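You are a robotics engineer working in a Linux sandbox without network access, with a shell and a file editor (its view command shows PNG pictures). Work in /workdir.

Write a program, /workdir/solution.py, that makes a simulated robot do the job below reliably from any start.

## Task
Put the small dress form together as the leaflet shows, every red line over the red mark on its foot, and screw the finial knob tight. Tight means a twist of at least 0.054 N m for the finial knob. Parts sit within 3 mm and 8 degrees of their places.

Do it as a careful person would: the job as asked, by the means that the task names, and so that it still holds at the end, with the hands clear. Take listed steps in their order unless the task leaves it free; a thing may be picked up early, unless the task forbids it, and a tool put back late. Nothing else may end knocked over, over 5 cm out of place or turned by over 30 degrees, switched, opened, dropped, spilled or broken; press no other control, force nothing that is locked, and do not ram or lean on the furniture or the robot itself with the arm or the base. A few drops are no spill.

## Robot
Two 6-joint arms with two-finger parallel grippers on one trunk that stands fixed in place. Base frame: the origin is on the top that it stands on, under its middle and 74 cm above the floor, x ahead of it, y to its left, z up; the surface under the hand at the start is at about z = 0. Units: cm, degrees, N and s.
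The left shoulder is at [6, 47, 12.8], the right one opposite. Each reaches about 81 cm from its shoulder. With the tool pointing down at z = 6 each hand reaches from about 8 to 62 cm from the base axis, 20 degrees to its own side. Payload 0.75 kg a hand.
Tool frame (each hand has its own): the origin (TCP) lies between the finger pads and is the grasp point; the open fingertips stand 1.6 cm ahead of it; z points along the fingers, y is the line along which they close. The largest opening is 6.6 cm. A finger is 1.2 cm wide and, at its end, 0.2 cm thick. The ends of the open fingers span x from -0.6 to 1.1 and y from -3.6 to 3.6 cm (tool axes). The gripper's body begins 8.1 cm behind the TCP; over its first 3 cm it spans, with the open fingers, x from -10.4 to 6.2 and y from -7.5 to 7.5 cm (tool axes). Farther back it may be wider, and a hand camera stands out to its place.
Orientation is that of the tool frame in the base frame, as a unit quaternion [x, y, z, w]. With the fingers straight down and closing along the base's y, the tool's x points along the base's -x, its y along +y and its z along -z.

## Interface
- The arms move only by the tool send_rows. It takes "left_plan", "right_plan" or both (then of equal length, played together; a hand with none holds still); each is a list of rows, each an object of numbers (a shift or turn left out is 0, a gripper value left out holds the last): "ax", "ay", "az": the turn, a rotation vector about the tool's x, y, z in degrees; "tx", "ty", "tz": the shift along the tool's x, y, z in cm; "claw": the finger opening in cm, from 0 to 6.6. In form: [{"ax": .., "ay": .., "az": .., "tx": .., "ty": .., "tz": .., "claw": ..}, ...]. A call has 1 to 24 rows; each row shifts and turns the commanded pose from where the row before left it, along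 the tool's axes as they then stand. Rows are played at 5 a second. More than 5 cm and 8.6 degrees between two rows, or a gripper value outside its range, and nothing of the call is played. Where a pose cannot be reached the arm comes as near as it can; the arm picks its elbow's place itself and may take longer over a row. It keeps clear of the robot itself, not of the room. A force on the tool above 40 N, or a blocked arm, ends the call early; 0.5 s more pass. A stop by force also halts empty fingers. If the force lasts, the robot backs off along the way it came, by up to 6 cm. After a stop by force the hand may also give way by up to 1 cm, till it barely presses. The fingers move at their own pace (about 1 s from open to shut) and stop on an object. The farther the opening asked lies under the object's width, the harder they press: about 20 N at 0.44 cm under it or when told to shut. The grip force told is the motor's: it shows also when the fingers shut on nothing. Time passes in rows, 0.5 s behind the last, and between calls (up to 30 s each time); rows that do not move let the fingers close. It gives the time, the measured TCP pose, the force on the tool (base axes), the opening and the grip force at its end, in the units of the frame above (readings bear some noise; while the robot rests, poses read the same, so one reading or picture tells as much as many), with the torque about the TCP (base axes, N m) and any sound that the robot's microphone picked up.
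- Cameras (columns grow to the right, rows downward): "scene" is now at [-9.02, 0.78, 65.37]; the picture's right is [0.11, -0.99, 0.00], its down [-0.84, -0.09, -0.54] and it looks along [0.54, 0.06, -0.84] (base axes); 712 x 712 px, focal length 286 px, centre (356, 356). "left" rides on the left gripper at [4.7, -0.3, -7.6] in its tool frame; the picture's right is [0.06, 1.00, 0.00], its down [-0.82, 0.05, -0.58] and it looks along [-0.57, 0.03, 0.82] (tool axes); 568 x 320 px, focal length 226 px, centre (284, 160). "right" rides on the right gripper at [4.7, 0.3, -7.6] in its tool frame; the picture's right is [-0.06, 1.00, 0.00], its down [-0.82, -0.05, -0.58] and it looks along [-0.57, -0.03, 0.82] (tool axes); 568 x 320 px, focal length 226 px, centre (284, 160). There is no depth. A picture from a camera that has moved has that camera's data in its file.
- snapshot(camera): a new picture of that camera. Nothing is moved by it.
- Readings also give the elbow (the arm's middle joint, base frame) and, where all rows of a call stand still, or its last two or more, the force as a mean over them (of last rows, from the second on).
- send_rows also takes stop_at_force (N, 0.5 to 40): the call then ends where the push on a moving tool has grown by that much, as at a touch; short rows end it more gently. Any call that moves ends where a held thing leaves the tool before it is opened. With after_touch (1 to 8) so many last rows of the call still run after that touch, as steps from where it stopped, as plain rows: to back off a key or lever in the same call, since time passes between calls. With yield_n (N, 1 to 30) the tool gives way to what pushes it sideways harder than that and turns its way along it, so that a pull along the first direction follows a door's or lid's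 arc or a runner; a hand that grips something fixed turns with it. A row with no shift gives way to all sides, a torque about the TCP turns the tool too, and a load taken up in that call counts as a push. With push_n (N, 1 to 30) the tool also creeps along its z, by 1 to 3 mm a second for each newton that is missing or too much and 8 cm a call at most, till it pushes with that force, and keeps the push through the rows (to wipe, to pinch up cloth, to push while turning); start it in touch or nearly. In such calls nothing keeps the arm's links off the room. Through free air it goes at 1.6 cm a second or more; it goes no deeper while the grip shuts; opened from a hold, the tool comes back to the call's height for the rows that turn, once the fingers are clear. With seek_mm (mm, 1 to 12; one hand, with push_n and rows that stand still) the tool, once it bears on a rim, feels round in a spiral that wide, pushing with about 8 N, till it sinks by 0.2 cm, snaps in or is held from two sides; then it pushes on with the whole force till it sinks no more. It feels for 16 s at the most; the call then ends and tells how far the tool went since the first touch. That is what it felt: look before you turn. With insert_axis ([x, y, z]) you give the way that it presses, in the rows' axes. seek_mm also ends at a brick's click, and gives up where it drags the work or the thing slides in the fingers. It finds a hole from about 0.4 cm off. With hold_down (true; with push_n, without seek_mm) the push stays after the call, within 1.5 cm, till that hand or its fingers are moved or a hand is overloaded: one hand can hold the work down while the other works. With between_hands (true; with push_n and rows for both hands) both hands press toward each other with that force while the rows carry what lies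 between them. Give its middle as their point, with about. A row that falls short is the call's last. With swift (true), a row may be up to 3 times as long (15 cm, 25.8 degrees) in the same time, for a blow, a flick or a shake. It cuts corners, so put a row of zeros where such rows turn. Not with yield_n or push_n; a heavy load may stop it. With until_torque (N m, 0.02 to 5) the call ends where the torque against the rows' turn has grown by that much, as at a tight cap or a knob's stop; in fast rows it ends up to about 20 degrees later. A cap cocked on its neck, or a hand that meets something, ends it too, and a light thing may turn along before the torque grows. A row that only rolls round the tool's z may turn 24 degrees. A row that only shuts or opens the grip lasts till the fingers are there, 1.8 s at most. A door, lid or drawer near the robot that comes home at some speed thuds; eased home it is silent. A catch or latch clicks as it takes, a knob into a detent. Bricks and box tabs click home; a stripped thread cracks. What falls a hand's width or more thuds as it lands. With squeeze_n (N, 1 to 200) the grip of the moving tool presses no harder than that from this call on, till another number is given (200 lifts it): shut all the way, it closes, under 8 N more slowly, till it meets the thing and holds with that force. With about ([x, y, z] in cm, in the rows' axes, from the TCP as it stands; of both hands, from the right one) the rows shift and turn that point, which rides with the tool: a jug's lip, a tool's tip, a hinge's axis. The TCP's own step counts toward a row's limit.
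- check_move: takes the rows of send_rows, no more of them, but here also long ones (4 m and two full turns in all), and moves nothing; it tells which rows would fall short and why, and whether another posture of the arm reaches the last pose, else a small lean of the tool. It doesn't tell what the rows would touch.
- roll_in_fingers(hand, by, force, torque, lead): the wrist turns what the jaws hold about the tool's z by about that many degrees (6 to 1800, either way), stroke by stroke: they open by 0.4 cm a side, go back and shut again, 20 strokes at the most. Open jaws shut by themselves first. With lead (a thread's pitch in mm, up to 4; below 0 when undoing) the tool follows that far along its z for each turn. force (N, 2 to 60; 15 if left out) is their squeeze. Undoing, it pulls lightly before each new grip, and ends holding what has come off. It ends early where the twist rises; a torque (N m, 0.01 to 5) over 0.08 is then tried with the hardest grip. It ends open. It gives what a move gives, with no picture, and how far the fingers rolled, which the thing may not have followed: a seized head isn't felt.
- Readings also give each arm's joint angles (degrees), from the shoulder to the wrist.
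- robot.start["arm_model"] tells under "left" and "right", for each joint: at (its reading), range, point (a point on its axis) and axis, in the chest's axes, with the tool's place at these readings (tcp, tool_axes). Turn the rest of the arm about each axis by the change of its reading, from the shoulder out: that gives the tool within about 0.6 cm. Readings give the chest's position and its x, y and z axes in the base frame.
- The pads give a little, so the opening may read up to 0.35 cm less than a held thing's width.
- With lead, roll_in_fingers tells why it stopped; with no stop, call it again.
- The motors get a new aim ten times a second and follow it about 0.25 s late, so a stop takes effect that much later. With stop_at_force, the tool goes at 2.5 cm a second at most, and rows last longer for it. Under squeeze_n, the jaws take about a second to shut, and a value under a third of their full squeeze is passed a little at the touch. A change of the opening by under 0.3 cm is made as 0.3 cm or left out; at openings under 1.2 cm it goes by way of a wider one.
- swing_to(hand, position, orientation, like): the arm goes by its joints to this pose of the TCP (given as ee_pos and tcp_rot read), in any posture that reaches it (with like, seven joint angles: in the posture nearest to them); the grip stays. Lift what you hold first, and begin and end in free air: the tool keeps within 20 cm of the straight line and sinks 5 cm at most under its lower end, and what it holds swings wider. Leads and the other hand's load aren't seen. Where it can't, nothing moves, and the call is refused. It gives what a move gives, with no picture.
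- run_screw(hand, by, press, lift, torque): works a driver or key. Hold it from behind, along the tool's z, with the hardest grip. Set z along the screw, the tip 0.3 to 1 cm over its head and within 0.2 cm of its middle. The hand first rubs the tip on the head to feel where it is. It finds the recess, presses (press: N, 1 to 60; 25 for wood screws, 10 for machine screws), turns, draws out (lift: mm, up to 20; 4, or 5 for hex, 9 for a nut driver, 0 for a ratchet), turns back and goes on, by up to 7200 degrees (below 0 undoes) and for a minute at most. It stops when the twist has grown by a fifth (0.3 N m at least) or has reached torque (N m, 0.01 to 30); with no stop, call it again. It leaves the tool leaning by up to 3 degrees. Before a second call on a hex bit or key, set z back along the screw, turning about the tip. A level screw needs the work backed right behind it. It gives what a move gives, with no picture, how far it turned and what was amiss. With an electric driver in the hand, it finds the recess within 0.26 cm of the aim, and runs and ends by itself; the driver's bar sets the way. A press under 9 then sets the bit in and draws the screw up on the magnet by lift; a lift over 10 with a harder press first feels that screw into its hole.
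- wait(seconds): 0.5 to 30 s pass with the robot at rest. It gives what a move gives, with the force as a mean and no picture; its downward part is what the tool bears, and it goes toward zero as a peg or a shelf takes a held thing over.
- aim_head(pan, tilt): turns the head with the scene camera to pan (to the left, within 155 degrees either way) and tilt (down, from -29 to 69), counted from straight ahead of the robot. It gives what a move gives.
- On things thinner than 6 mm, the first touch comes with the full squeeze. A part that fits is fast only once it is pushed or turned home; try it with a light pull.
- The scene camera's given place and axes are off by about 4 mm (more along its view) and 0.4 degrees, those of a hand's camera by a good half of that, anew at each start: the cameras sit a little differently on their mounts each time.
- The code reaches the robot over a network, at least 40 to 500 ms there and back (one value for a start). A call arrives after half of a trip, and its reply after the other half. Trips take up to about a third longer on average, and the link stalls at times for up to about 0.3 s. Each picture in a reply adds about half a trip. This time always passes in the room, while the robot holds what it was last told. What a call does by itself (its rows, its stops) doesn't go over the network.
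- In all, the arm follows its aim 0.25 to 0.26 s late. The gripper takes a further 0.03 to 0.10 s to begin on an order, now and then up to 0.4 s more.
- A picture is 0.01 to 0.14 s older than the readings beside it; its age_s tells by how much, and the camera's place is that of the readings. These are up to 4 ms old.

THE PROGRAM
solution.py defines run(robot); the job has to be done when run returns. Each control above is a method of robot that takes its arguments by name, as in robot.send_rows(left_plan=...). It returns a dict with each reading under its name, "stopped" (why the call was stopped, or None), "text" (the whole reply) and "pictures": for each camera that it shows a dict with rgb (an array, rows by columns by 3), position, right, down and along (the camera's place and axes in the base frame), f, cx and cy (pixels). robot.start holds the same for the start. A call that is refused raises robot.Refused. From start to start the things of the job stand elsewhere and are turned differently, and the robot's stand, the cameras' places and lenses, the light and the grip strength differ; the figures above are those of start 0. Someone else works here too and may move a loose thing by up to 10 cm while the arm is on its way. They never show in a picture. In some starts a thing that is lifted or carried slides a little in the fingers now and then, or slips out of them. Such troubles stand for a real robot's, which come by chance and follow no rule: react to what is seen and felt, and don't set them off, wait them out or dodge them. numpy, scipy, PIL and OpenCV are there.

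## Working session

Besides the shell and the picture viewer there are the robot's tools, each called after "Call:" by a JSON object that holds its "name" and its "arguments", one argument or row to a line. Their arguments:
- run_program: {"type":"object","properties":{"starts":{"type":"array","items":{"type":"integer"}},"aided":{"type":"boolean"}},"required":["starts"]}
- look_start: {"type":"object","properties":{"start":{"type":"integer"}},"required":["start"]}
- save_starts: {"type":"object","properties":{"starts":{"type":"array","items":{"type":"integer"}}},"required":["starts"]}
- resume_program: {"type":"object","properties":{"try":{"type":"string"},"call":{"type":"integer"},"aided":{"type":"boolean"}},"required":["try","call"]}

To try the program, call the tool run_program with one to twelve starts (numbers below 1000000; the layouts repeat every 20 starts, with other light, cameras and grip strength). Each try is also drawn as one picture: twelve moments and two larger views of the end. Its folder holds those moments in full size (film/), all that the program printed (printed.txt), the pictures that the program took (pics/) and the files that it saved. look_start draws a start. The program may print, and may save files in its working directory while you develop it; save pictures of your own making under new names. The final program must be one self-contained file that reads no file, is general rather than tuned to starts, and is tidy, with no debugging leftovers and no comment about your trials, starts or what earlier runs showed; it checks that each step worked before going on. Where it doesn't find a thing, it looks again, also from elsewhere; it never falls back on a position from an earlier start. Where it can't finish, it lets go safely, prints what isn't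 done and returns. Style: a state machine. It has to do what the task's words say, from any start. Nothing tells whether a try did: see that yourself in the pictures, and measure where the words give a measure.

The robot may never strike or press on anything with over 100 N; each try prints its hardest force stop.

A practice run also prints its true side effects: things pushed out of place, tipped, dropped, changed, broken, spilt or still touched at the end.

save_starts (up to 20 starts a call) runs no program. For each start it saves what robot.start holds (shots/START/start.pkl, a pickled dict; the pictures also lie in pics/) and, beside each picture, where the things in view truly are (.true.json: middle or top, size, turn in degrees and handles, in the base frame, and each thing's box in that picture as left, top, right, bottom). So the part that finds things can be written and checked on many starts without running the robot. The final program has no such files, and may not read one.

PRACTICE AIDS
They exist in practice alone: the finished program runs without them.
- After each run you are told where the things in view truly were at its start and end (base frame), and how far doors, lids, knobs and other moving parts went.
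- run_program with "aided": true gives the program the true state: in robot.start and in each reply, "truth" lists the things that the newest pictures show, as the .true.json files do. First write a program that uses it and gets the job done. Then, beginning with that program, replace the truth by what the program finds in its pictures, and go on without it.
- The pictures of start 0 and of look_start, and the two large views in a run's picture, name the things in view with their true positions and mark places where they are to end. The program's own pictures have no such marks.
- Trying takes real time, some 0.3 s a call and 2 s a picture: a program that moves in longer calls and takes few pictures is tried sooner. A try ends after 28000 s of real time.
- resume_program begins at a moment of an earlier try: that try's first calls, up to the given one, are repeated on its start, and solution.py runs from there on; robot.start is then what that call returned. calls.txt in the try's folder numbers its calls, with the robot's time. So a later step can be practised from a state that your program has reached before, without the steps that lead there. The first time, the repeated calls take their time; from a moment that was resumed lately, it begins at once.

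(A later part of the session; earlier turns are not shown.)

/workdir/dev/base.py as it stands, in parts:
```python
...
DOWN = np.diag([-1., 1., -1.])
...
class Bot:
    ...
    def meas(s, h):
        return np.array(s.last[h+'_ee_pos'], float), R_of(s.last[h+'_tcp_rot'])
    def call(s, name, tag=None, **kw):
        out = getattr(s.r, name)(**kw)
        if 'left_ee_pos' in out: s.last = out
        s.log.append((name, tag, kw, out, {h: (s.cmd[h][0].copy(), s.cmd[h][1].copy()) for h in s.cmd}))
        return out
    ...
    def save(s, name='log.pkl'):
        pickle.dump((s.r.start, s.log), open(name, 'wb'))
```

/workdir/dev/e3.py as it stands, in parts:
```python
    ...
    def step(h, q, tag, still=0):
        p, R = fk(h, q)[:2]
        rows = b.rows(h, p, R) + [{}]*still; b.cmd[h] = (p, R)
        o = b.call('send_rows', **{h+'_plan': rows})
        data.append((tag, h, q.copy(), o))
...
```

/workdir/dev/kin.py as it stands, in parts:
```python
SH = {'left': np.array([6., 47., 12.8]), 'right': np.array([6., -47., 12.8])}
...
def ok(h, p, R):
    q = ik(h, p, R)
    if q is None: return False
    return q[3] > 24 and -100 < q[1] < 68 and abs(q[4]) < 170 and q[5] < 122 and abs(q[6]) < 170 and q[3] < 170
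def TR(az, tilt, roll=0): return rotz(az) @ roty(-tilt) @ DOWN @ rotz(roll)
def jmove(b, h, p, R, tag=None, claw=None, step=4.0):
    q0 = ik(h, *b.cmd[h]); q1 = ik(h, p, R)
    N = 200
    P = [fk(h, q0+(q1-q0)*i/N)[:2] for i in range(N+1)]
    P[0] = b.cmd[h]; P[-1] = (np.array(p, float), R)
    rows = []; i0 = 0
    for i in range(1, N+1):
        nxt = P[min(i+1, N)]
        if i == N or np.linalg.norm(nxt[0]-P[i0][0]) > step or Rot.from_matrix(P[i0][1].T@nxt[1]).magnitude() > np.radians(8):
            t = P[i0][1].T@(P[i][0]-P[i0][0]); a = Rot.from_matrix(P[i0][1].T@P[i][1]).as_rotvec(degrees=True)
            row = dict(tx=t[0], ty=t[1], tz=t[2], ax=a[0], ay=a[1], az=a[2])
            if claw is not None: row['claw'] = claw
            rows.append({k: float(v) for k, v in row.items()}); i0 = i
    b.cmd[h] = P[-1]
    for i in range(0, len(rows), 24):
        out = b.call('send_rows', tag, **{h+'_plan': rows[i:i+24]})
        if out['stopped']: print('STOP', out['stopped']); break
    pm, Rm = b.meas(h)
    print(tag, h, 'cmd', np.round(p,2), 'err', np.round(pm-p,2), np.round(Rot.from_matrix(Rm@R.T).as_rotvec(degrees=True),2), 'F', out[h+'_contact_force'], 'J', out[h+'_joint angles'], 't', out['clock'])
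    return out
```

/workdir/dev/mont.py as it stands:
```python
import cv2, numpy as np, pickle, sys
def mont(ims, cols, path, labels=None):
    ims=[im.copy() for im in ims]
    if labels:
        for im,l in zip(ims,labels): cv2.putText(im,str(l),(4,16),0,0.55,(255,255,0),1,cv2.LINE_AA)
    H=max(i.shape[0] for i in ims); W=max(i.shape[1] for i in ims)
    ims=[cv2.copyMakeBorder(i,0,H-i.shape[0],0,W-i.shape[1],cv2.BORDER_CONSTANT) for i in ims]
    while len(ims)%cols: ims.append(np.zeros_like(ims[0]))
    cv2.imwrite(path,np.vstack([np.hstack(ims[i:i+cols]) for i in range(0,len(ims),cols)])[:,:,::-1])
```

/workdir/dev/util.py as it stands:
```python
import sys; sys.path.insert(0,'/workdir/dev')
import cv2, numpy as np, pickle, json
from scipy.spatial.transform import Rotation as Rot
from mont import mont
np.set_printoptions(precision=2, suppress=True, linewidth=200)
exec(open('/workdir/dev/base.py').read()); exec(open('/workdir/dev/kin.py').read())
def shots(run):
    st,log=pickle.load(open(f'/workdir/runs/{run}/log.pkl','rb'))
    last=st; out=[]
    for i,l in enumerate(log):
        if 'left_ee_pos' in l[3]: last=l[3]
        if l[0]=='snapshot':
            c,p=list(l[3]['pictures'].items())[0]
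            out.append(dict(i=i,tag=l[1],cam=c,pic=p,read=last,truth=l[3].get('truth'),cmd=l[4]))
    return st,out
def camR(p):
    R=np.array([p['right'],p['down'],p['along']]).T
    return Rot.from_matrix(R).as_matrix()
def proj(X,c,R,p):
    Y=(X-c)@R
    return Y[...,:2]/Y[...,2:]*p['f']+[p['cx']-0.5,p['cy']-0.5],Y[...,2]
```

Call:
{"name": "run_program", "arguments": {
  "starts": [1]
}}

```text
start 1: the program ran to its end; ended at 226 s after 169 calls; force stops 0; side effects: none; picture: runs/005_start1/film.png
truly, at the start (base frame, cm): dress form foot middle [40.4, -1.8, 2.3], turned -92.0 degrees; turned column middle [23.1, -11.9, 4.8], turned 68.0 degrees; hem cage middle [25.9, 0.6, 3.0], turned 36.0 degrees; hip section middle [48.7, -24.2, 3.5], turned 12.0 degrees; waist section middle [38.4, 33.9, 3.2], turned -168.0 degrees; bust section middle [47.4, 10.0, 3.6], turned 78.0 degrees; shoulder section middle [22.1, -26.2, 3.2], turned 44.0 degrees; neck section middle [36.9, 22.0, 2.5], turned 74.0 degrees; finial knob middle [40.7, -37.8, 2.2], turned 52.0 degrees; dress form work board middle [37.4, -1.7, 0.5], turned -92.0 degrees; dress form leaflet middle [66.5, -4.0, 13.3], turned -90.0 degrees
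truly, at the end (base frame, cm): dress form foot middle [40.4, -1.8, 2.3], turned -92.0 degrees; turned column middle [22.8, -10.7, 4.8], turned 92.0 degrees; hem cage middle [25.9, 0.6, 3.0], turned 36.0 degrees; hip section middle [48.7, -24.2, 3.5], turned 12.0 degrees; waist section middle [38.4, 33.9, 3.2], turned -168.0 degrees; bust section middle [47.4, 10.0, 3.6], turned 78.0 degrees; shoulder section middle [22.1, -26.2, 3.2], turned 44.0 degrees; neck section middle [36.9, 22.0, 2.5], turned 74.0 degrees; finial knob middle [40.7, -37.8, 2.2], turned 52.0 degrees; dress form work board middle [37.4, -1.7, 0.5], turned -92.0 degrees; dress form leaflet middle [66.5, -4.0, 13.3], turned -90.0 degrees
None left cmd [30 35 25] err [ 0.11 -0.17  0.39] [ 0.23  0.57 -0.11] F [3.1, -2.4, 2.4] J [26.7, -16.3, 0.0, 102.3, 0.1, 94.7, 26.6] t 2.4
None right cmd [ 28 -15  28] err [ 0.27  0.09 -0.89] [-1.61  1.1   0.03] F [0.8, 0.0, -3.3] J [55.3, 8.3, 0.0, 71.3, 0.0, 102.4, 0.2] t 4.8
None right cmd [ 28 -15   8] err [-0.24  0.1   0.47] [-0.16  0.3   0.28] F [0.0, 0.5, 1.9] J [55.8, 11.2, 0.0, 103.7, 0.1, 65.5, 0.4] t 79.0
None right cmd [35  0 15] err [-0.39 -0.26 -0.37] [-1.27  0.57  0.46] F [-3.6, -4.3, -0.2] J [54.0, 22.0, 0.0, 79.9, 15.8, 53.3, -33.2] t 153.1
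```

```bash
cd /workdir; cat > /tmp/a.py <<'EOF'
exec(open('/workdir/dev/util.py').read())
D=pickle.load(open('/workdir/runs/005_start1/data.pkl','rb'))
for tag,h,q,o in D[:55]:
    qm=np.array(o[h+'_joint angles'])
    print(tag,(qm-q)[[0,1,3,4,5,6]],o[h+'_ee_pos'],o[h+'_contact_force'],o['clock'])
ims=[]
for k in range(3):
  E=[d for d in D if d[0].startswith(str(k))]
  qc=np.array([d[2] for d in E]); qm=np.array([d[3]['right_joint angles'] for d in E])
  for j in (0,1,3,4,5,6):
    im=np.full((300,300,3),255,np.uint8)
    P=np.c_[110+(qc[:,j]-qc[0,j])*60,190-(qm[:,j]-qc[0,j])*60].astype(np.int32)
    cv2.line(im,(0,300),(300,0),(200,200,200))
    cv2.polylines(im,[P],False,(255,0,0))
    for p in P: cv2.circle(im,tuple(map(int,p)),2,(0,0,0),-1)
    ims.append(im)
mont(ims,6,'/workdir/pics/m.png')
EOF
python3 /tmp/a.py
```

```text
0 wait [-0.19  1.51 -0.53  0.    0.82 -0.29] [28.23, -14.93, 27.22] [0.5, 0.0, -2.9] 6.7
0 wait [-0.19  1.51 -0.63  0.    0.82 -0.29] [28.26, -14.9, 27.28] [0.6, 0.7, -1.7] 8.7
0 wait [-0.19  1.41 -0.63  0.    0.82 -0.29] [28.25, -14.92, 27.36] [1.0, 0.4, -1.6] 10.7
0 1 [-0.14  1.26 -0.88 -0.15  1.07 -0.44] [28.06, -14.97, 27.37] [-0.4, -1.1, -2.6] 12.0
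0 1 [-0.09  1.11 -1.03 -0.3   1.12 -0.29] [27.91, -14.94, 27.41] [0.3, -0.3, -1.2] 13.2
0 1 [-0.04  0.96 -0.98 -0.45  0.97 -0.14] [27.73, -14.88, 27.38] [3.4, 4.1, 2.8] 14.3
0 1 [-0.09  0.81 -1.13 -0.3   0.82 -0.39] [27.6, -14.8, 27.34] [0.5, 2.7, 0.9] 15.5
0 1 [-0.14  0.66 -1.18 -0.25  0.87 -0.24] [27.45, -14.75, 27.31] [2.7, 1.4, 2.5] 16.7
0 1 [-0.09  0.51 -1.23 -0.3   0.72 -0.29] [27.29, -14.72, 27.22] [1.5, 1.5, 1.8] 17.9
0 1 [-0.04  0.36 -1.28 -0.15  0.97 -0.14] [27.04, -14.69, 27.19] [0.0, -1.0, 0.5] 19.0
0 1 [-0.09  0.31 -1.13 -0.1   0.92 -0.39] [26.89, -14.74, 26.98] [-0.7, -1.5, 0.5] 20.2
0 1 [-0.14  0.26 -1.08 -0.25  0.87 -0.34] [26.74, -14.72, 26.83] [0.4, 0.1, 1.7] 21.4
0 1 [-0.29  0.21 -1.13 -0.1   0.82 -0.39] [26.66, -14.71, 26.73] [0.7, -0.2, 0.5] 22.6
0 1 [-0.14  0.16 -0.88 -0.25  0.77 -0.24] [26.43, -14.66, 26.43] [-1.2, -1.5, -2.1] 23.9
0 1 [ 0.01  0.31 -1.03 -0.4   0.82 -0.09] [26.23, -14.57, 26.31] [-0.7, -0.7, -1.1] 25.1
0 1 [-0.14  0.26 -1.18 -0.35  0.87 -0.34] [26.14, -14.57, 26.2] [0.4, 0.9, 1.7] 26.3
0 1 [-0.19  0.21 -1.23 -0.3   0.82 -0.39] [26.04, -14.58, 26.1] [0.7, 0.7, 1.4] 27.6
0 -1 [-0.04  0.46 -0.88 -0.15  0.97 -0.14] [26.05, -14.59, 25.97] [2.0, 1.6, 3.1] 28.8
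0 -1 [ 0.11  0.61 -0.73 -0.1   1.12  0.01] [26.05, -14.6, 25.94] [-1.9, -3.3, -2.5] 30.0
0 -1 [ 0.26  0.76 -0.58 -0.25  1.27  0.16] [26.16, -14.65, 25.94] [-0.2, -1.3, -0.9] 31.3
0 -1 [ 0.41  0.91 -0.63 -0.2   1.42 -0.29] [26.2, -14.62, 26.03] [-2.0, -2.2, -2.4] 32.6
0 -1 [ 0.16  1.06 -0.68 -0.05  1.17 -0.04] [26.53, -14.65, 26.12] [0.5, 0.1, 0.0] 34.0
0 -1 [ 0.21  1.21 -0.83 -0.    1.32 -0.19] [26.62, -14.58, 26.29] [-1.2, -1.4, -2.5] 35.4
0 -1 [ 0.36  1.26 -0.68 -0.25  1.47 -0.24] [26.77, -14.69, 26.3] [-1.2, -1.3, -2.1] 36.7
0 -1 [ 0.31  1.41 -0.73 -0.2   1.42 -0.29] [26.94, -14.68, 26.37] [-1.0, -0.9, -2.1] 37.9
0 -1 [ 0.46  1.56 -0.68 -0.25  1.37 -0.14] [27.05, -14.65, 26.43] [-0.1, 0.7, -1.7] 39.1
0 -1 [ 0.21  1.51 -0.63 -0.1   1.32 -0.09] [27.31, -14.73, 26.62] [1.4, 2.4, -0.5] 40.2
0 -1 [ 0.36  1.66 -0.78 -0.15  1.47 -0.04] [27.41, -14.69, 26.81] [-0.5, 0.3, -1.7] 41.4
0 -1 [ 0.21  1.51 -0.73 -0.1   1.32 -0.19] [27.62, -14.81, 27.04] [2.6, 2.8, 0.2] 42.5
0 -1 [ 0.36  1.56 -0.68 -0.05  1.47 -0.24] [27.7, -14.84, 27.1] [0.6, 1.1, -1.5] 43.7
0 -1 [ 0.21  1.71 -0.63  0.1   1.42 -0.39] [27.91, -14.86, 27.22] [1.9, 2.6, -0.7] 44.9
0 -1 [ 0.16  1.76 -1.08 -0.05  1.57 -0.34] [28.13, -14.88, 27.5] [0.1, 1.3, -1.0] 46.2
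0 -1 [ 0.21  1.91 -1.03 -0.    1.62 -0.39] [28.25, -14.89, 27.6] [1.0, 0.9, -2.9] 47.4
0 -1 [ 0.06  1.76 -0.98  0.05  1.47 -0.24] [28.47, -14.97, 27.81] [1.1, 2.5, -1.2] 48.6
0 -1 [ 0.21  1.81 -0.83 -0.    1.52 -0.29] [28.54, -14.99, 27.93] [-0.2, 0.6, -2.1] 49.8
0 -1 [ 0.36  1.56 -0.78 -0.05  1.27 -0.24] [28.68, -14.99, 28.21] [2.1, 1.8, 0.0] 51.0
0 -1 [ 0.21  1.71 -0.93  0.1   1.32 -0.39] [28.88, -15.04, 28.41] [0.2, 0.4, -4.5] 52.1
0 1 [-0.04  1.56 -1.18 -0.05  1.17 -0.54] [28.94, -15.07, 28.48] [4.8, 5.6, 3.1] 53.3
0 1 [-0.19  1.41 -1.33 -0.2   1.12 -0.59] [28.91, -15.1, 28.47] [1.2, 0.4, -1.0] 54.4
0 1 [-0.04  1.16 -0.98 -0.35  0.87 -0.44] [28.72, -15.06, 28.24] [3.5, 4.3, 2.7] 55.6
0 1 [-0.19  1.01 -1.13 -0.2   0.82 -0.29] [28.59, -14.99, 28.25] [-0.1, 0.3, -0.2] 56.8
0 1 [-0.24  0.86 -1.28 -0.25  0.77 -0.54] [28.48, -15.01, 28.23] [2.0, 2.8, 1.8] 58.1
0 1 [-0.09  0.71 -1.23 -0.3   0.62 -0.29] [28.27, -14.91, 28.15] [1.9, 2.1, 2.0] 59.3
0 1 [-0.24  0.56 -1.28 -0.25  1.17 -0.54] [28.03, -15.07, 28.09] [-1.6, -2.5, -1.3] 60.4
0 1 [-0.19  0.41 -1.23 -0.3   1.02 -0.49] [27.87, -15.02, 27.95] [0.4, 1.7, 2.2] 61.6
0 1 [-0.04  0.46 -1.38 -0.45  0.97 -0.24] [27.69, -14.91, 27.89] [0.4, 0.2, 2.1] 62.7
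0 1 [-0.09  0.41 -1.33 -0.3   1.02 -0.39] [27.59, -14.92, 27.73] [0.6, 0.0, 0.4] 63.9
0 1 [-0.14  0.46 -1.38 -0.25  0.97 -0.34] [27.4, -14.81, 27.5] [-0.2, -0.6, 0.8] 65.1
0 1 [-0.09  0.31 -1.23 -0.3   0.92 -0.29] [27.25, -14.82, 27.35] [1.0, 0.8, 2.2] 66.2
0 1 [-0.14  0.46 -1.38 -0.15  0.97 -0.44] [27.11, -14.73, 27.14] [0.6, 0.1, 1.1] 67.4
0 1 [ 0.01  0.31 -1.13 -0.3   0.82 -0.19] [26.86, -14.71, 26.96] [0.4, 0.5, 2.0] 68.6
0 1 [-0.14  0.36 -1.28 -0.25  0.97 -0.24] [26.75, -14.69, 26.83] [-0.2, 0.0, 1.0] 69.7
0 1 [-0.19  0.21 -1.03 -0.1   0.82 -0.39] [26.6, -14.69, 26.66] [-0.8, -0.9, 0.2] 71.1
0 wait [-0.09  0.51 -1.13 -0.1   0.92 -0.29] [26.56, -14.65, 26.51] [-1.2, -2.0, -1.5] 74.1
0 wait [-0.09  0.51 -1.13 -0.1   1.02 -0.29] [26.55, -14.65, 26.49] [-1.5, -1.8, -1.4] 77.0
```

View /workdir/pics/m.png

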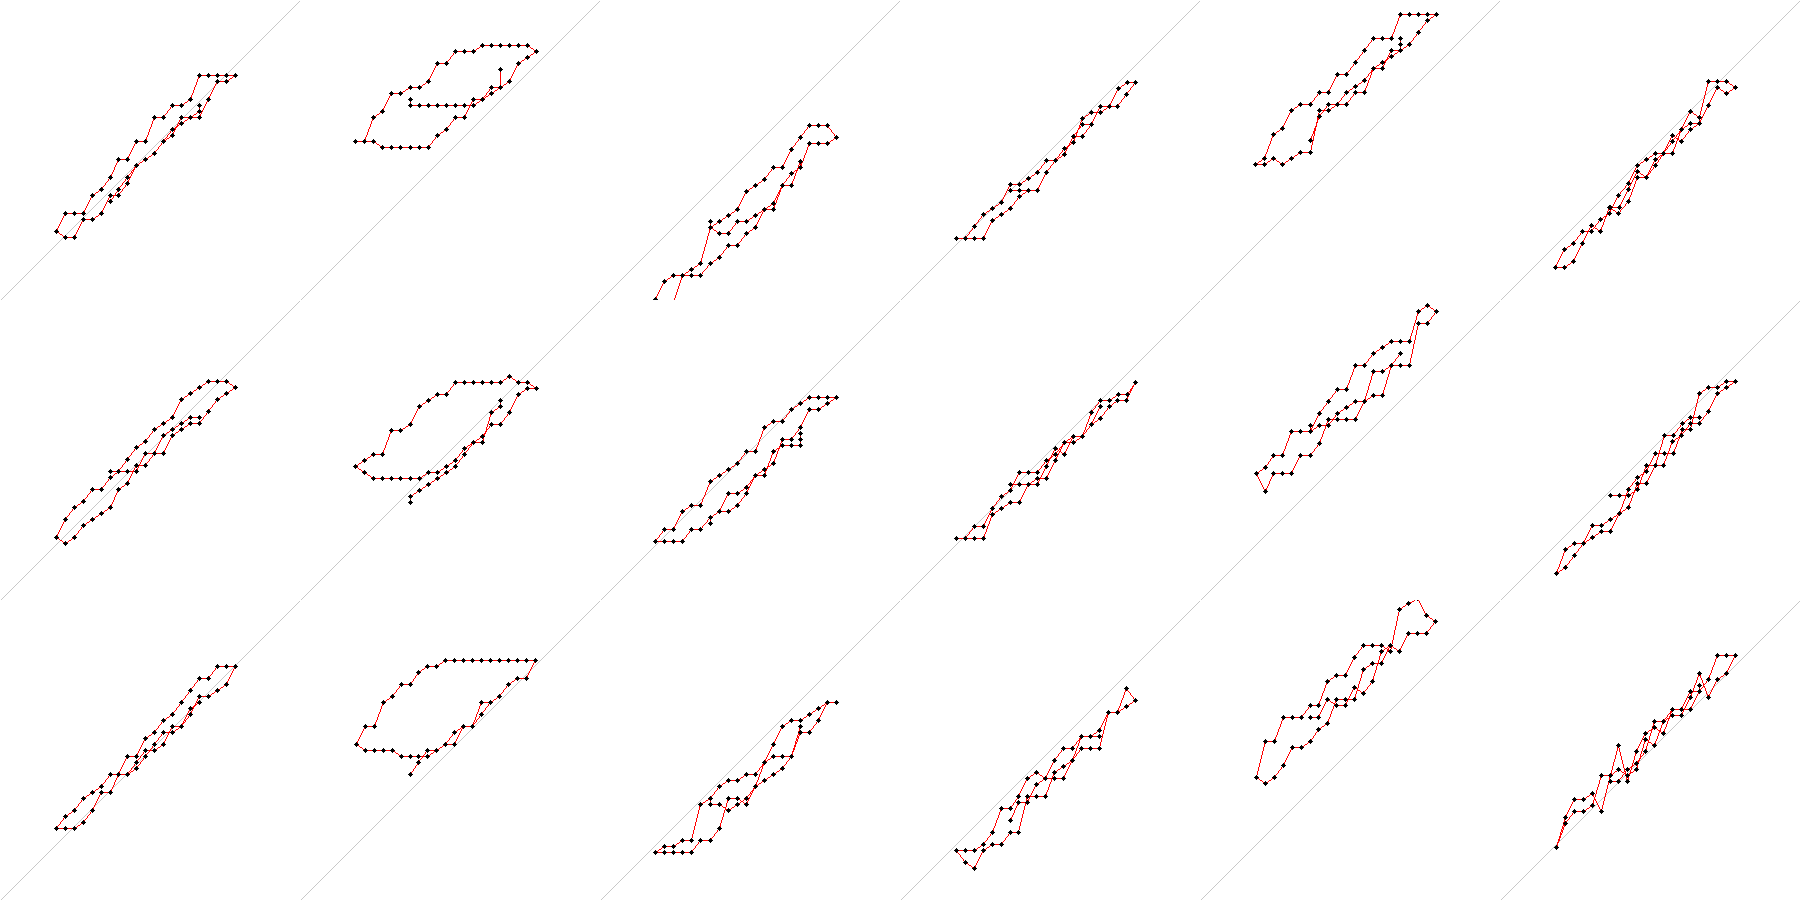

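```bash
mkdir -p /workdir/src; cd /workdir; cat > src/a_geometry.py <<'EOF'
import itertools
from dataclasses import dataclass, field

import cv2
import numpy as np
from scipy.interpolate import PchipInterpolator
from scipy.spatial.transform import Rotation

# ----------------------------------------------------------------------------
# Rigid poses (4 x 4 matrices, cm and degrees)
# ----------------------------------------------------------------------------

UP = np.array([0.0, 0.0, 1.0])


def pose(rot=None, pos=(0.0, 0.0, 0.0)):
    out = np.eye(4)
    if rot is not None:
        out[:3, :3] = rot
    out[:3, 3] = pos
    return out


def shift(x=0.0, y=0.0, z=0.0):
    return pose(pos=(x, y, z))


def turn(axis, degrees):
    """The pose that turns about the x, y or z axis (0, 1 or 2)."""
    c, s = np.cos(np.radians(degrees)), np.sin(np.radians(degrees))
    i, j = (axis + 1) % 3, (axis + 2) % 3
    out = np.eye(4)
    out[i, i], out[i, j], out[j, i], out[j, j] = c, -s, s, c
    return out


def inverse(T):
    return pose(T[:3, :3].T, -T[:3, :3].T @ T[:3, 3])


def carry(T, points):
    return np.asarray(points) @ T[:3, :3].T + T[:3, 3]


def nudged(T, step):
    """T shifted by step[:3] and turned about its origin by step[3:] (outer axes)."""
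    rot = cv2.Rodrigues(np.radians(np.asarray(step[3:], float)))[0]
    return pose(rot @ T[:3, :3], T[:3, 3] + step[:3])


def offset(T, ref):
    """The step that nudges ref into T."""
    rot = Rotation.from_matrix(T[:3, :3] @ ref[:3, :3].T)
    return np.r_[T[:3, 3] - ref[:3, 3], rot.as_rotvec(degrees=True)]


def norm(v):
    return np.linalg.norm(v, axis=-1)


def unit(v):
    return v / np.maximum(norm(v), 1e-9)[..., None]


def wrap(degrees, period=360.0):
    return (degrees + period / 2) % period - period / 2


def bearing(v):
    return float(np.degrees(np.arctan2(v[1], v[0])))


def tilt_of(T):
    return float(np.degrees(np.arccos(np.clip(T[2, 2], -1, 1))))


def yaw_of(T):
    return bearing((T[0, 0] + T[1, 1], T[1, 0] - T[0, 1]))


def levelled(T):
    return shift(*T[:3, 3]) @ turn(2, yaw_of(T))


def spread(cm, degrees):
    """A pose covariance from standard deviations (one number or three of each)."""
    return np.diag(np.r_[np.broadcast_to(cm, 3), np.broadcast_to(degrees, 3)] ** 2.0)


def lever(arm):
    """Maps a pose step to the step of a point at arm from the origin."""
    out = np.eye(6)
    out[:3, 3:] = np.radians(np.cross(np.eye(3), arm).T)
    return out

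EOF
cat > src/b_shape.py <<'EOF'

# ----------------------------------------------------------------------------
# Shapes: surfaces, edges and painted lines that a camera can be matched to
# ----------------------------------------------------------------------------

OUTLINE, CREASE, DARK_LINE, RED_LINE, LIGHT_LINE = range(5)
ANGLES = np.radians(np.arange(0, 360, 5.0))
LAYER = 0.05


def ring(radius, z):
    return np.stack([radius * np.cos(ANGLES), radius * np.sin(ANGLES), z + 0 * ANGLES], -1)


def between(a, b, count):
    """Evenly spread points that keep off both ends."""
    t = (np.arange(count)[:, None] + 0.5) / count
    return np.asarray(a) * (1 - t) + np.asarray(b) * t


class Shape:
    """A body round its z axis, which stands on z = 0 and faces -y."""

    def __init__(self, height):
        self.height = height
        self.pairs = np.zeros((0, 4, 3))  # neighbours on the surface: point, normal, point, normal
        self.lines = np.zeros((0, 3, 3))  # point, tangent, surface normal (0 for a wire)
        self.line_kinds = np.zeros(0, int)
        self.radii = np.zeros((int(np.ceil(height / LAYER)), len(ANGLES)))
        self.layers = (np.arange(len(self.radii)) + 0.5) * LAYER

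    def add_pairs(self, p1, n1, p2, n2):
        new = np.stack(np.broadcast_arrays(p1, n1, p2, n2), -2).reshape(-1, 4, 3)
        self.pairs = np.concatenate([self.pairs, new])

    def add_line(self, points, normals, kind):
        tangents = unit(np.gradient(points, axis=0))
        new = np.stack(np.broadcast_arrays(points, tangents, normals), -2)
        self.lines = np.concatenate([self.lines, new])
        self.line_kinds = np.r_[self.line_kinds, [kind] * len(new)]

    def add_solid(self, *runs):
        """Runs of rings from the bottom up. Each is smooth, with an edge where two meet."""
        runs = [np.array(run) for run in runs]
        below = -UP
        for run in runs:
            around = np.roll(run, -1, 1) - np.roll(run, 1, 1)
            normals = unit(np.cross(around, np.gradient(run, axis=0)))
            self.add_pairs(run[0], below, run[0], normals[0])
            self.add_pairs(run[:-1], normals[:-1], run[1:], normals[1:])
            self.add_pairs(run[1:-1], normals[1:-1],
                           np.roll(run, 1, 1)[1:-1], np.roll(normals, 1, 1)[1:-1])
            below = normals[-1]
        self.add_pairs(runs[-1][-1], below, runs[-1][-1], UP)
        rings = np.concatenate(runs)
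        for k in range(len(ANGLES)):
            radius = np.interp(self.layers, rings[:, k, 2], norm(rings[:, k, :2]), 0, 0)
            self.radii[:, k] = np.maximum(self.radii[:, k], radius)

    def add_lathe(self, *runs):
        """Runs of (radius, z), turned round the axis."""
        solid = []
        for run in map(np.array, runs):
            along = np.r_[0, np.cumsum(norm(np.diff(run, axis=0)))]
            steps = np.linspace(0, along[-1], 3 + int(along[-1] / 0.2))
            solid.append([ring(r, z) for r, z in PchipInterpolator(along, run)(steps)])
        self.add_solid(*solid)

    def add_peg(self, half, z0, z1, chamfer):
        inner, z = half - chamfer, z1 - chamfer
        for quarter in range(4):
            rot = turn(2, 90 * quarter)[:3, :3]
            side, beside, slope = rot[:, 0], rot[:, 1], unit(rot[:, 0] + UP)
            for a, b, n1, n2 in (((half, half, z0), (half, half, z), side, beside),
                                 ((half, -half, z0), (half, half, z0), UP, side),
                                 ((half, -half, z), (half, half, z), side, slope),
                                 ((inner, -inner, z1), (inner, inner, z1), slope, UP)):
                points = between(a, b, 6) @ rot.T
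                self.add_pairs(points, n1, points, n2)
        within = (self.layers > z0) & (self.layers < z1)
        halves = half - np.maximum(self.layers[within, None] - z, 0)
        self.radii[within] = halves / np.maximum(abs(np.cos(ANGLES)), abs(np.sin(ANGLES)))

    def add_socket(self, half, z, facing):
        """The rim of a square hole in the level face at z that looks up (1) or down (-1)."""
        for quarter in range(4):
            rot = turn(2, 90 * quarter)[:3, :3]
            points = between((half, -half, z), (half, half, z), 8) @ rot.T
            self.add_pairs(points, facing * UP, points, unit(facing * UP - 0.1 * rot[:, 0]))

    def depth(self, points):
        """How far points lie inside, measured toward the axis; negative outside."""
        layer = np.floor(points[..., 2] / LAYER).astype(int)
        sector = np.rint(np.arctan2(points[..., 1], points[..., 0]) / ANGLES[1]).astype(int)
        radius = self.radii[np.clip(layer, 0, len(self.radii) - 1), sector % len(ANGLES)]
        ends = np.minimum(points[..., 2], self.height - points[..., 2])
        return np.minimum(radius - np.hypot(points[..., 0], points[..., 1]), ends)

    def hides(self, points, eye):
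        """Which points (own frame) lie behind the body as seen from eye."""
        reach = np.hypot(self.radii.max(), self.height / 2)
        rays = unit(eye - points)
        to_middle = UP * self.height / 2 - points
        middle = (to_middle * rays).sum(1)
        half_chord = np.sqrt(np.maximum(reach ** 2 - norm(to_middle) ** 2 + middle ** 2, 0))
        near, far = np.maximum(middle - half_chord, 0.15), middle + half_chord
        test = (half_chord > 0) & (far > near)
        steps = np.linspace(near[test], far[test], 32).T
        hidden = np.zeros(len(points), bool)
        marched = points[test, None] + steps[..., None] * rays[test, None]
        hidden[test] = (self.depth(marched) > 0.04).any(1)
        return hidden

    def edges(self, eye):
        """Edge points that face eye: points, normals of their planes of sight, kinds."""
        p1, n1, p2, n2 = self.pairs.transpose(1, 0, 2)
        f1, f2 = ((eye - p1) * n1).sum(1), ((eye - p2) * n2).sum(1)
        rim = f1 * f2 < 0
        t = (f1[rim] / (f1[rim] - f2[rim]))[:, None]
        rim_points = p1[rim] * (1 - t) + p2[rim] * t
        rim_normals = unit(n1[rim] * (1 - t) + n2[rim] * t)
        fold = (f1 > 0) & (f2 > 0) & (p1 == p2).all(1)
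        points, tangents, normals = self.lines.transpose(1, 0, 2)
        seen = (unit(eye - points) * normals).sum(1) >= 0.3 * norm(normals)
        inner = np.concatenate([p1[fold], points[seen]])
        along = np.concatenate([np.cross(n1[fold], n2[fold]), tangents[seen]])
        kinds = np.r_[[OUTLINE] * rim.sum(), [CREASE] * fold.sum(), self.line_kinds[seen]]
        return (np.concatenate([rim_points, inner]),
                np.concatenate([rim_normals, unit(np.cross(along, eye - inner))]), kinds.astype(int))

EOF
cat > dev/shapes0.py <<'EOF'
# parametric models for offline measuring
def torso_r(th, z, P):
    zs=np.linspace(0,P['h'],len(P['a']))
    a,bf,bb=[PchipInterpolator(zs,P[k])(z) for k in ('a','bf','bb')]
    b=np.where(np.sin(th)<0,bf,bb); n=P['n']
    r=(abs(np.cos(th)/a)**n+abs(np.sin(th)/b)**n)**(-1/n)
    if 'bump' in P:
        amp=PchipInterpolator(zs,P['bump'])(z)
        off=abs(wrap(np.degrees(th)+90))
        r=r+amp*(np.exp(-((off-P['b0'])/P['bs'])**2)+np.exp(-((off+P['b0'])/P['bs'])**2))
    return r
def surf(th,z,P):
    r=torso_r(th,z,P); return np.stack([r*np.cos(th),r*np.sin(th),z+0*th],-1)
def section(P):
    s=Shape(P['top']+0.1)
    s.add_solid([ring(torso_r(ANGLES,z,P),z) for z in np.linspace(0,P['h'],19)])
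    s.add_peg(P['half'],P['h'],P['top'],P['ch'])
    z=np.linspace(0.15,P['h']*P.get('_lt',1)-0.15,14)
    zs=np.linspace(0,P['h'],len(P['sf']))
    sf=PchipInterpolator(zs,P['sf'])(z); sb=PchipInterpolator(zs,P['sb'])(z)
    for th,kind in ((-90+0*z,RED_LINE),(0*z,DARK_LINE),(180+0*z,DARK_LINE),(-90+sf,DARK_LINE),(-90-sf,DARK_LINE),(90+sb,DARK_LINE),(90-sb,DARK_LINE)):
        th=np.radians(th); p=surf(th,z,P); n=unit(np.cross(surf(th+.01,z,P)-p,surf(th,z+.01,P)-p))
        s.add_line(p+n*0.02,n,kind)
    return s
EOF
cat > /tmp/a.py <<'EOF'
exec(open('/workdir/dev/util.py').read())
st,S=shots('004_start0')
ims=[];L=[]
for s in S:
    if s['i'] in (178,182,192,196,200,204,216,220,250,264,272,284,288,380,398,406,414,418):
        ims.append(cv2.resize(s['pic']['rgb'][:200,164:404][::-1,::-1],None,fx=1.6,fy=1.6,interpolation=cv2.INTER_CUBIC)); L.append(f"{s['i']} {s['tag']}")
mont(ims[-10:],5,'/workdir/pics/m.png',L[-10:])
EOF
python3 /tmp/a.py
```

```text
(no output)
```

View /workdir/pics/m.png

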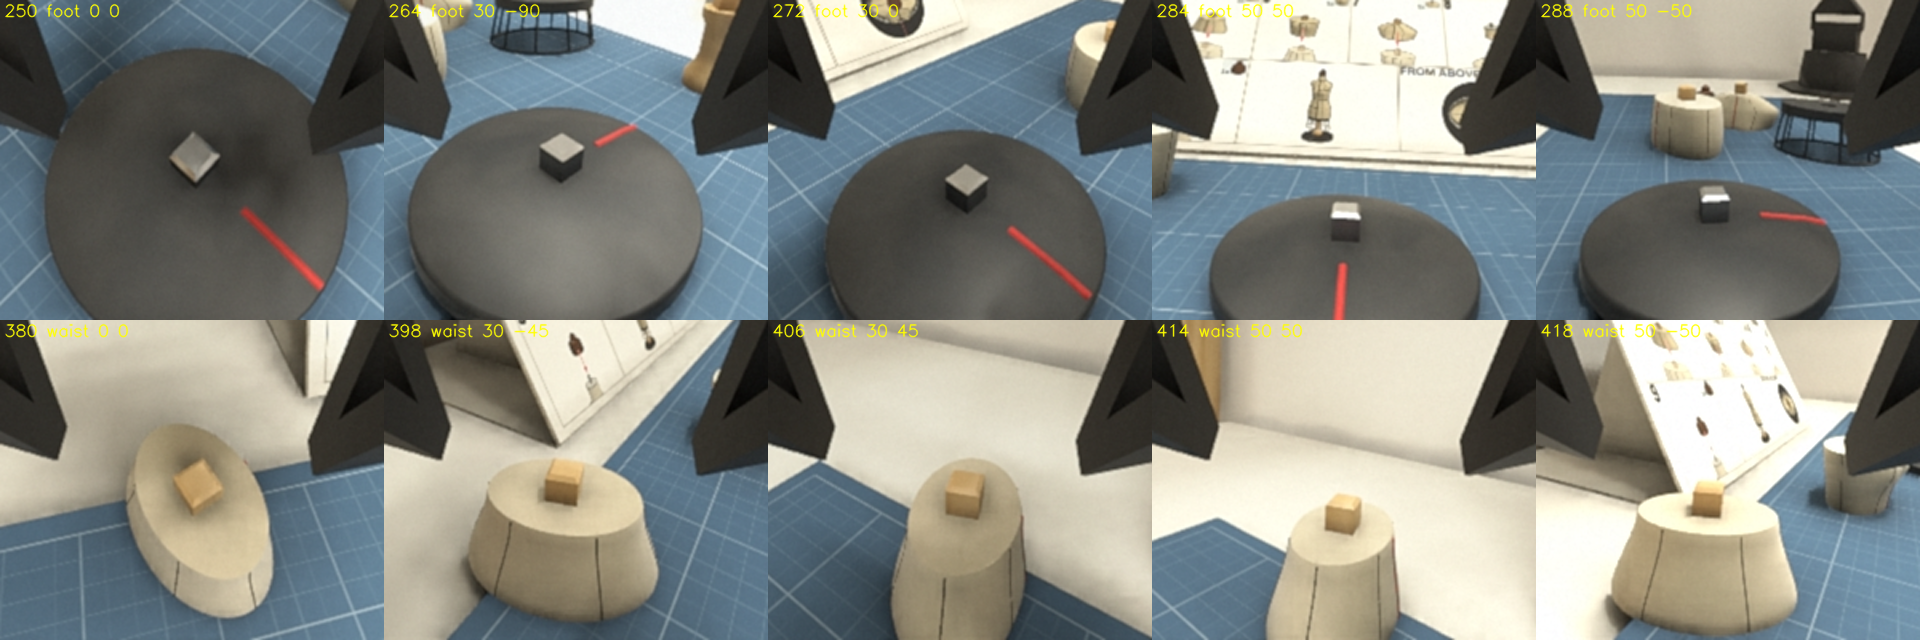

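```bash
cd /workdir; cat > /tmp/a.py <<'EOF'
exec(open('/workdir/dev/util.py').read())
ims=[]
for s in range(20):
    o=pickle.load(open(f'/workdir/shots/{s}/start.pkl','rb')); p=o['pictures']['scene']
    k=2.2
    Y,X=np.meshgrid(np.arange(90,-90,-1/k),np.arange(90,-20,-1/k))
    uv,z=proj(np.stack([X,Y,0*X],-1),p['position'],camR(p),p)
    im=cv2.remap(p['rgb'],uv.astype(np.float32),None,cv2.INTER_LINEAR)
    for y in (-70,-60,60,70): cv2.line(im,(int((90-y)*k),0),(int((90-y)*k),300),(255,0,0) if abs(y)==60 else (0,255,0))
    for x in (0,70): cv2.line(im,(0,int((90-x)*k)),(500,int((90-x)*k)),(0,0,255))
    ims.append(im)
mont(ims,5,'/workdir/pics/m.png',list(range(20)))
EOF
python3 /tmp/a.py
```

```text
(no output)
```

View /workdir/pics/m.png

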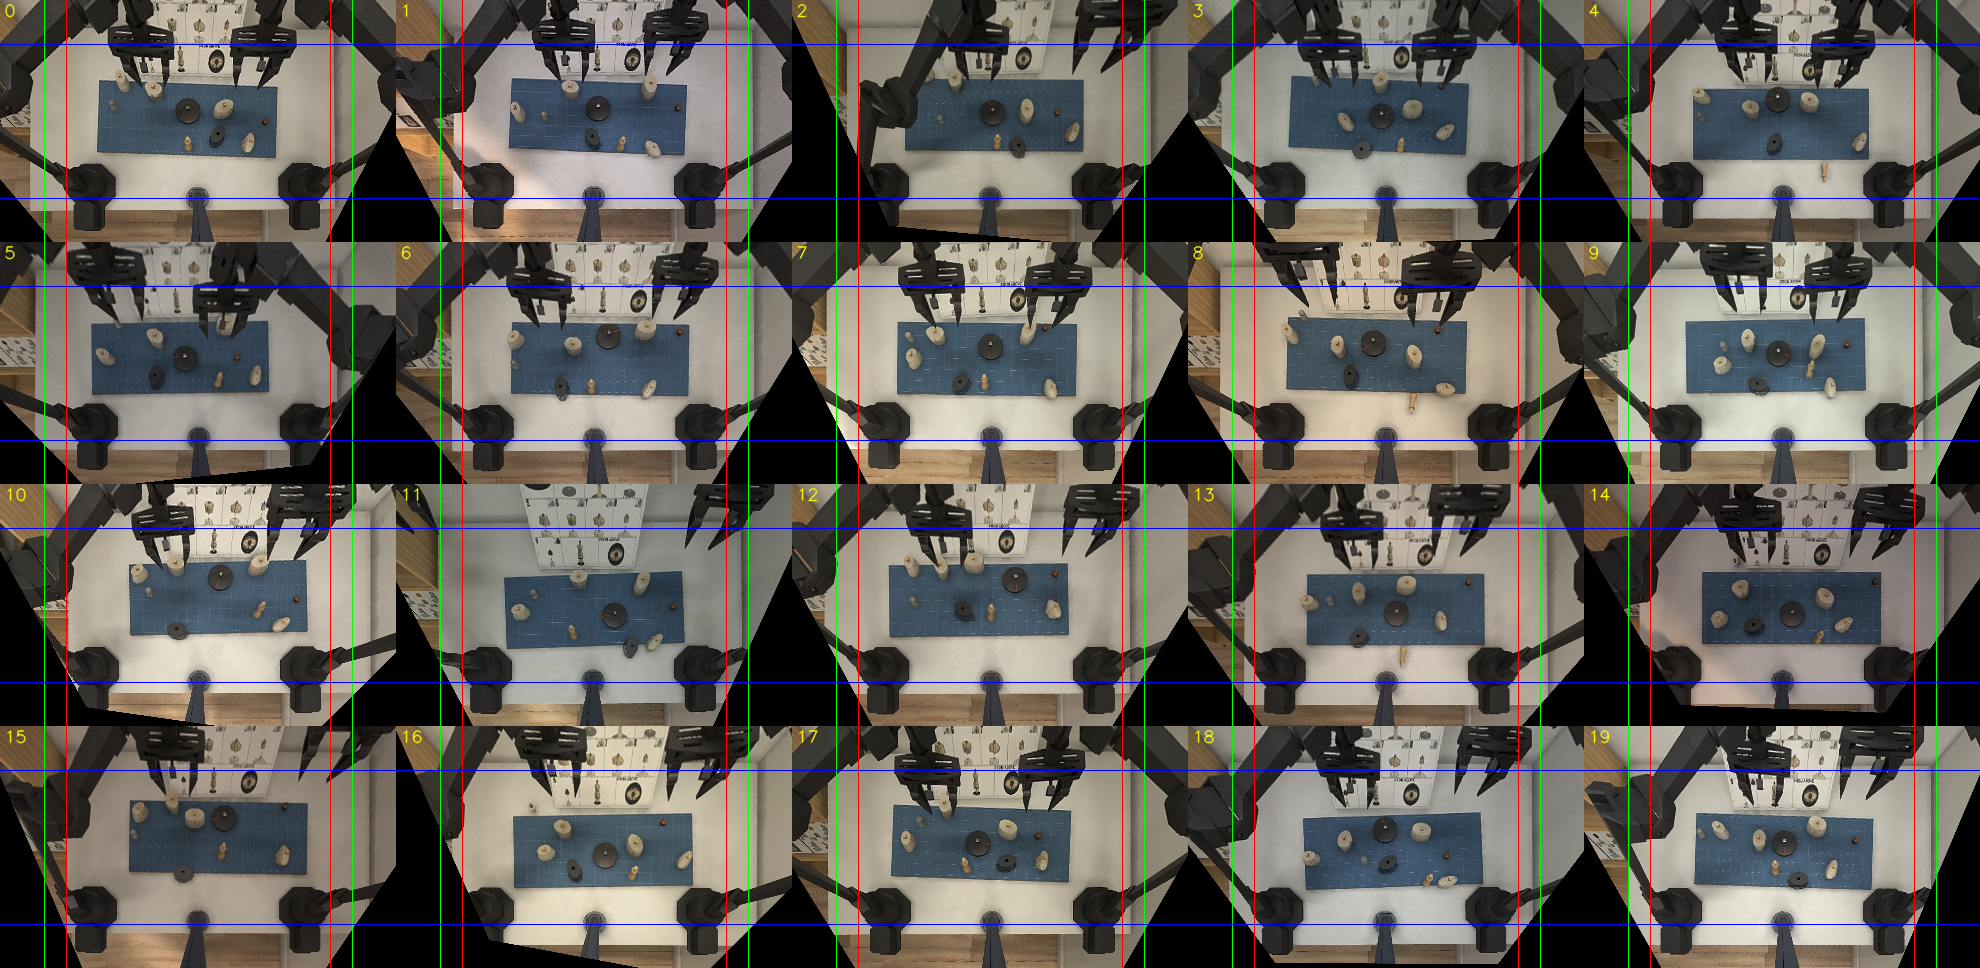

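```bash
cd /workdir; python3 - <<'EOF'
s=open('dev/kin.py').read()
s=s.replace("    return q[3] > 24 and","    if 30*np.sin(np.radians(-q[1]))*np.sin(np.radians(q[0])) > 9 or q[5] < 10: return False\n    return q[3] > 24 and")
s=s.replace("if out['stopped']: print('STOP', out['stopped']); break","if out['stopped']: print('STOP', out['stopped']); b.cmd[h] = b.meas(h); break")
open('dev/kin.py','w').write(s)
EOF
cat > dev/e4.py <<'EOF'
def run(robot):
    b = Bot(robot)
    for h in ('left','right'): b.cmd[h] = (b.cmd[h][0], DOWN)
    T = {t['name'].replace('dress form ','').split()[0]: t for t in robot.start['truth']}
    park = {'left': ([26, 45, 25], TR(0,0)), 'right': ([26, -45, 25], TR(0,0))}
    for h in park: jmove(b, h, *park[h])
    b.call('snapshot', 'scene', camera='scene')
    # own fingers against the white table
    for h, s in (('left',1),('right',-1)):
        jmove(b, h, [12, s*22, 14], TR(-s*90,0))
        for w in (6.6, 4.0, 1.3, 0.0, 6.6):
            b.call('send_rows', **{h+'_plan': [dict(claw=w)]+[{}]*4})
            b.call('snapshot', f'fingers {w}', camera=h)
        jmove(b, h, *park[h])
    # the right gripper seen by the left camera
    jmove(b, 'left', [26, 18, 17], TR(-85,50))
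    for az in (0,45,90,135,180,-90):
        jmove(b, 'right', [28,-8,14], TR(az,0))
        b.call('snapshot', f'gripper {az}', camera='left')
        b.call('snapshot', f'gripperown {az}', camera='right')
    jmove(b, 'left', [27, 8, 14], TR(-85,50))
    for az, w in ((0,6.6),(90,6.6),(180,6.6),(180,1.3),(90,1.3),(0,1.3)):
        jmove(b, 'right', [28,-4,13], TR(az,0), claw=w)
        b.call('wait', seconds=1.0)
        b.call('snapshot', f'gripper {az} {w}', camera='left')
    jmove(b, 'right', [28,-12,22], TR(0,0), claw=6.6)
    jmove(b, 'left', [27, 18, 22], TR(-85,30))
    for h in park: jmove(b, h, *park[h])
    for h, names in (('right', ['hem','hip','shoulder','finial','foot']), ('left', ['foot','turned','bust','waist','neck'])):
        for n in names:
            c = np.array(T[n]['centre'])
            az0 = np.degrees(np.arctan2(*(c-SH[h])[1::-1]))
            for tilt, daz in [(0,0),(40,-80),(55,-40),(55,0),(35,0),(55,40),(40,80)]:
                R = TR(az0+daz, tilt)
                for d in (4,5,6,7,8,9,10):
                    p = c - R @ [0,0,d]
                    if p[2] > (10.5 if n=='turned' else 6.0 if n in ('finial','neck') else 8.5): break
                pu = p - R[:,2]*3 + [0,0,5]
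                if not ok(h,p,R) or not ok(h,pu,R): continue
                jmove(b,h,pu,R)
                jmove(b, h, p, R, tag=f'{n} {tilt} {daz}')
                b.call('snapshot', f'{n} {tilt} {daz}', camera=h)
                jmove(b,h,pu,R)
        pu, Ru = b.cmd[h]
        jmove(b, h, pu+[0,0,8], Ru)
        jmove(b, h, *park[h])
    b.save()
EOF
cat dev/base.py dev/kin.py dev/e4.py > solution.py
```

```text
(no output)
```

Call:
{"name": "run_program", "arguments": {
  "starts": [19],
  "aided": true
}}

```text
start 19: the program crashed; ended at 249 s after 179 calls; force stops 0; side effects: none; picture: runs/006_start19/film.png
truly, at the start (base frame, cm): dress form foot middle [35.9, -0.6, 2.3], turned -92.0 degrees; turned column middle [23.6, 3.2, 4.8], turned 106.0 degrees; hem cage middle [18.7, -6.7, 3.0], turned 86.0 degrees; hip section middle [42.3, -14.7, 3.5], turned -114.0 degrees; waist section middle [41.1, 27.6, 3.2], turned -126.0 degrees; bust section middle [35.7, 10.0, 3.6], turned -11.0 degrees; shoulder section middle [23.8, -21.7, 3.2], turned -20.0 degrees; neck section middle [39.9, 36.4, 2.5], turned 137.0 degrees; finial knob middle [37.3, -32.4, 2.2], turned 84.0 degrees; dress form work board middle [32.9, -0.5, 0.5], turned -92.0 degrees; dress form leaflet middle [61.5, 1.0, 13.3], turned -90.0 degrees
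truly, at the end (base frame, cm): dress form foot middle [35.9, -0.6, 2.3], turned -92.0 degrees; turned column middle [23.6, 3.2, 4.8], turned 106.0 degrees; hem cage middle [18.7, -6.7, 3.0], turned 86.0 degrees; hip section middle [42.3, -14.7, 3.5], turned -114.0 degrees; waist section middle [41.1, 27.6, 3.2], turned -126.0 degrees; bust section middle [35.7, 10.0, 3.6], turned -11.0 degrees; shoulder section middle [23.8, -21.7, 3.2], turned -20.0 degrees; neck section middle [39.9, 36.4, 2.5], turned 137.0 degrees; finial knob middle [37.3, -32.4, 2.2], turned 84.0 degrees; dress form work board middle [32.9, -0.5, 0.5], turned -92.0 degrees; dress form leaflet middle [61.5, 1.0, 13.3], turned -90.0 degrees
1.59] [-1.99  0.46  0.45] F [-0.2, -1.2, -2.4] J [78.9, 45.9, 0.0, 42.6, -39.6, 99.9, 96.4] t 230.6
None right cmd [25.73 -3.75 14.76] err [-0.08 -0.13 -0.73] [-1.73  0.31 -0.04] F [0.7, 5.5, -1.2] J [84.0, 13.5, 0.0, 106.2, -64.6, 56.2, 102.8] t 232.6
foot 55 -40 right cmd [28.07 -3.02  8.04] err [-0.38  0.04  0.47] [-0.12 -0.07  0.23] F [-0.7, 1.2, 3.2] J [81.2, 20.8, 0.0, 108.0, -73.2, 50.1, 114.0] t 233.7
None right cmd [25.73 -3.75 14.76] err [-0.11 -0.13 -1.02] [-1.85  0.03  0.51] F [0.3, 0.0, -3.4] J [84.0, 13.7, 0.0, 106.7, -65.3, 55.9, 103.2] t 235.1
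None right cmd [32.48 -5.9  16.31] err [-0.32 -0.29 -1.38] [-2.25  1.16  0.39] F [0.3, 1.4, -2.3] J [57.4, 6.9, 0.0, 102.7, -0.2, 38.0, -0.2] t 237.2
foot 35 0 right cmd [33.41 -4.46  8.85] err [-0.24  0.06  0.37] [-0.27  0.18  0.55] F [0.5, 0.0, 1.2] J [57.4, 14.1, 0.0, 105.5, 0.5, 25.7, -0.7] t 238.2
None right cmd [32.48 -5.9  16.31] err [-0.21 -0.15 -1.23] [-1.64  0.95  0.5 ] F [0.5, 0.2, -3.3] J [57.2, 6.9, 0.0, 102.7, 0.5, 37.4, -0.9] t 239.6
None right cmd [ 37.24 -11.16  14.76] err [-0.1   0.11  0.21] [-0.51 -0.26  0.26] F [0.5, 0.4, 1.0] J [30.8, 12.5, 0.0, 105.9, 64.4, 55.9, -103.0] t 241.7
foot 55 40 right cmd [36.93 -8.73  8.04] err [-0.21 -0.    0.35] [-0.23 -0.03  0.38] F [-0.5, 0.0, 1.4] J [33.9, 20.9, 0.0, 107.9, 73.0, 50.0, -114.0] t 242.8
None right cmd [ 37.24 -11.16  14.76] err [-0.32  0.   -1.17] [-1.07  1.66  0.19] F [-0.3, 0.5, -3.3] J [30.7, 13.8, 0.0, 106.7, 64.9, 55.9, -103.3] t 244.1
None right cmd [41.56 -5.84 16.49] err [-0.1  -0.02 -0.21] [-0.31  0.85 -0.04] F [-8.4, -6.2, -1.8] J [35.8, 45.7, 0.0, 40.4, 40.1, 100.9, -95.8] t 246.0
foot 40 80 right cmd [40.14 -4.53  9.19] err [-0.25 -0.2  -0.52] [-0.81  1.04  0.15] F [5.1, 3.0, 0.0] J [37.8, 46.0, 0.0, 54.5, 39.3, 89.1, -103.3] t 247.1
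None right cmd [41.56 -5.84 16.49] err [ 0.03 -0.23 -0.49] [-0.81  0.77  0.12] F [-6.1, -4.5, -1.8] J [35.7, 46.0, 0.0, 40.2, 39.6, 101.2, -95.9] t 248.4
Traceback (most recent call last):
  File "solution.py", line 142, in run
    jmove(b, h, pu+[0,0,8], Ru)
    ~~~~~^^^^^^^^^^^^^^^^^^^^^^
  File "solution.py", line 81, in jmove
    P = [fk(h, q0+(q1-q0)*i/N)[:2] for i in range(N+1)]
                   ~~^~~
TypeError: unsupported operand type(s) for -: 'NoneType' and 'float'
```

```bash
cd /workdir; ls runs/006_start19/pics | tr '\n' ' ' | sed 's/[0-9]*_[a-z]*.json //g'; echo; grep -v '^None' runs/006_start19/printed.txt | cut -c1-40 | tr '\n' ';'
python3 - <<'EOF'
s=open('/workdir/dev/e4.py').read()
a=s.index("    # own fingers"); b=s.index("    for h, names in")
s=s[:a]+s[b:]
s=s.replace("(('right', ['hem','hip','shoulder','finial','foot']), ('left', ['foot','turned','bust','waist','neck']))","(('left', ['foot','turned','bust','waist','neck']),)")
s=s.replace("        jmove(b, h, pu+[0,0,8], Ru)\n","        b.save()\n")
open('/workdir/dev/e5.py','w').write(s)
EOF
cat dev/base.py dev/kin.py dev/e5.py > solution.py
```

```text
000_left.png 000_right.png 000_scene.png 004_scene.png 007_left.png 010_left.png 012_left.png 015_left.png 017_left.png 022_right.png 025_right.png 027_right.png 029_right.png 032_right.png 037_left.png 038_right.png 041_left.png 042_right.png 044_left.png 045_right.png 047_left.png 048_right.png 051_left.png 052_right.png 056_left.png 057_right.png 062_left.png 066_left.png 070_left.png 073_left.png 077_left.png 081_left.png 090_right.png 095_right.png 099_right.png 104_right.png 109_right.png 113_right.png 118_right.png 122_right.png 127_right.png 131_right.png 136_right.png 141_right.png 145_right.png 150_right.png 156_right.png 160_right.png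 165_right.png 169_right.png 174_right.png 178_right.png 182_right.png 187_right.png 191_right.png 196_right.png 200_right.png 205_right.png 209_right.png 
```

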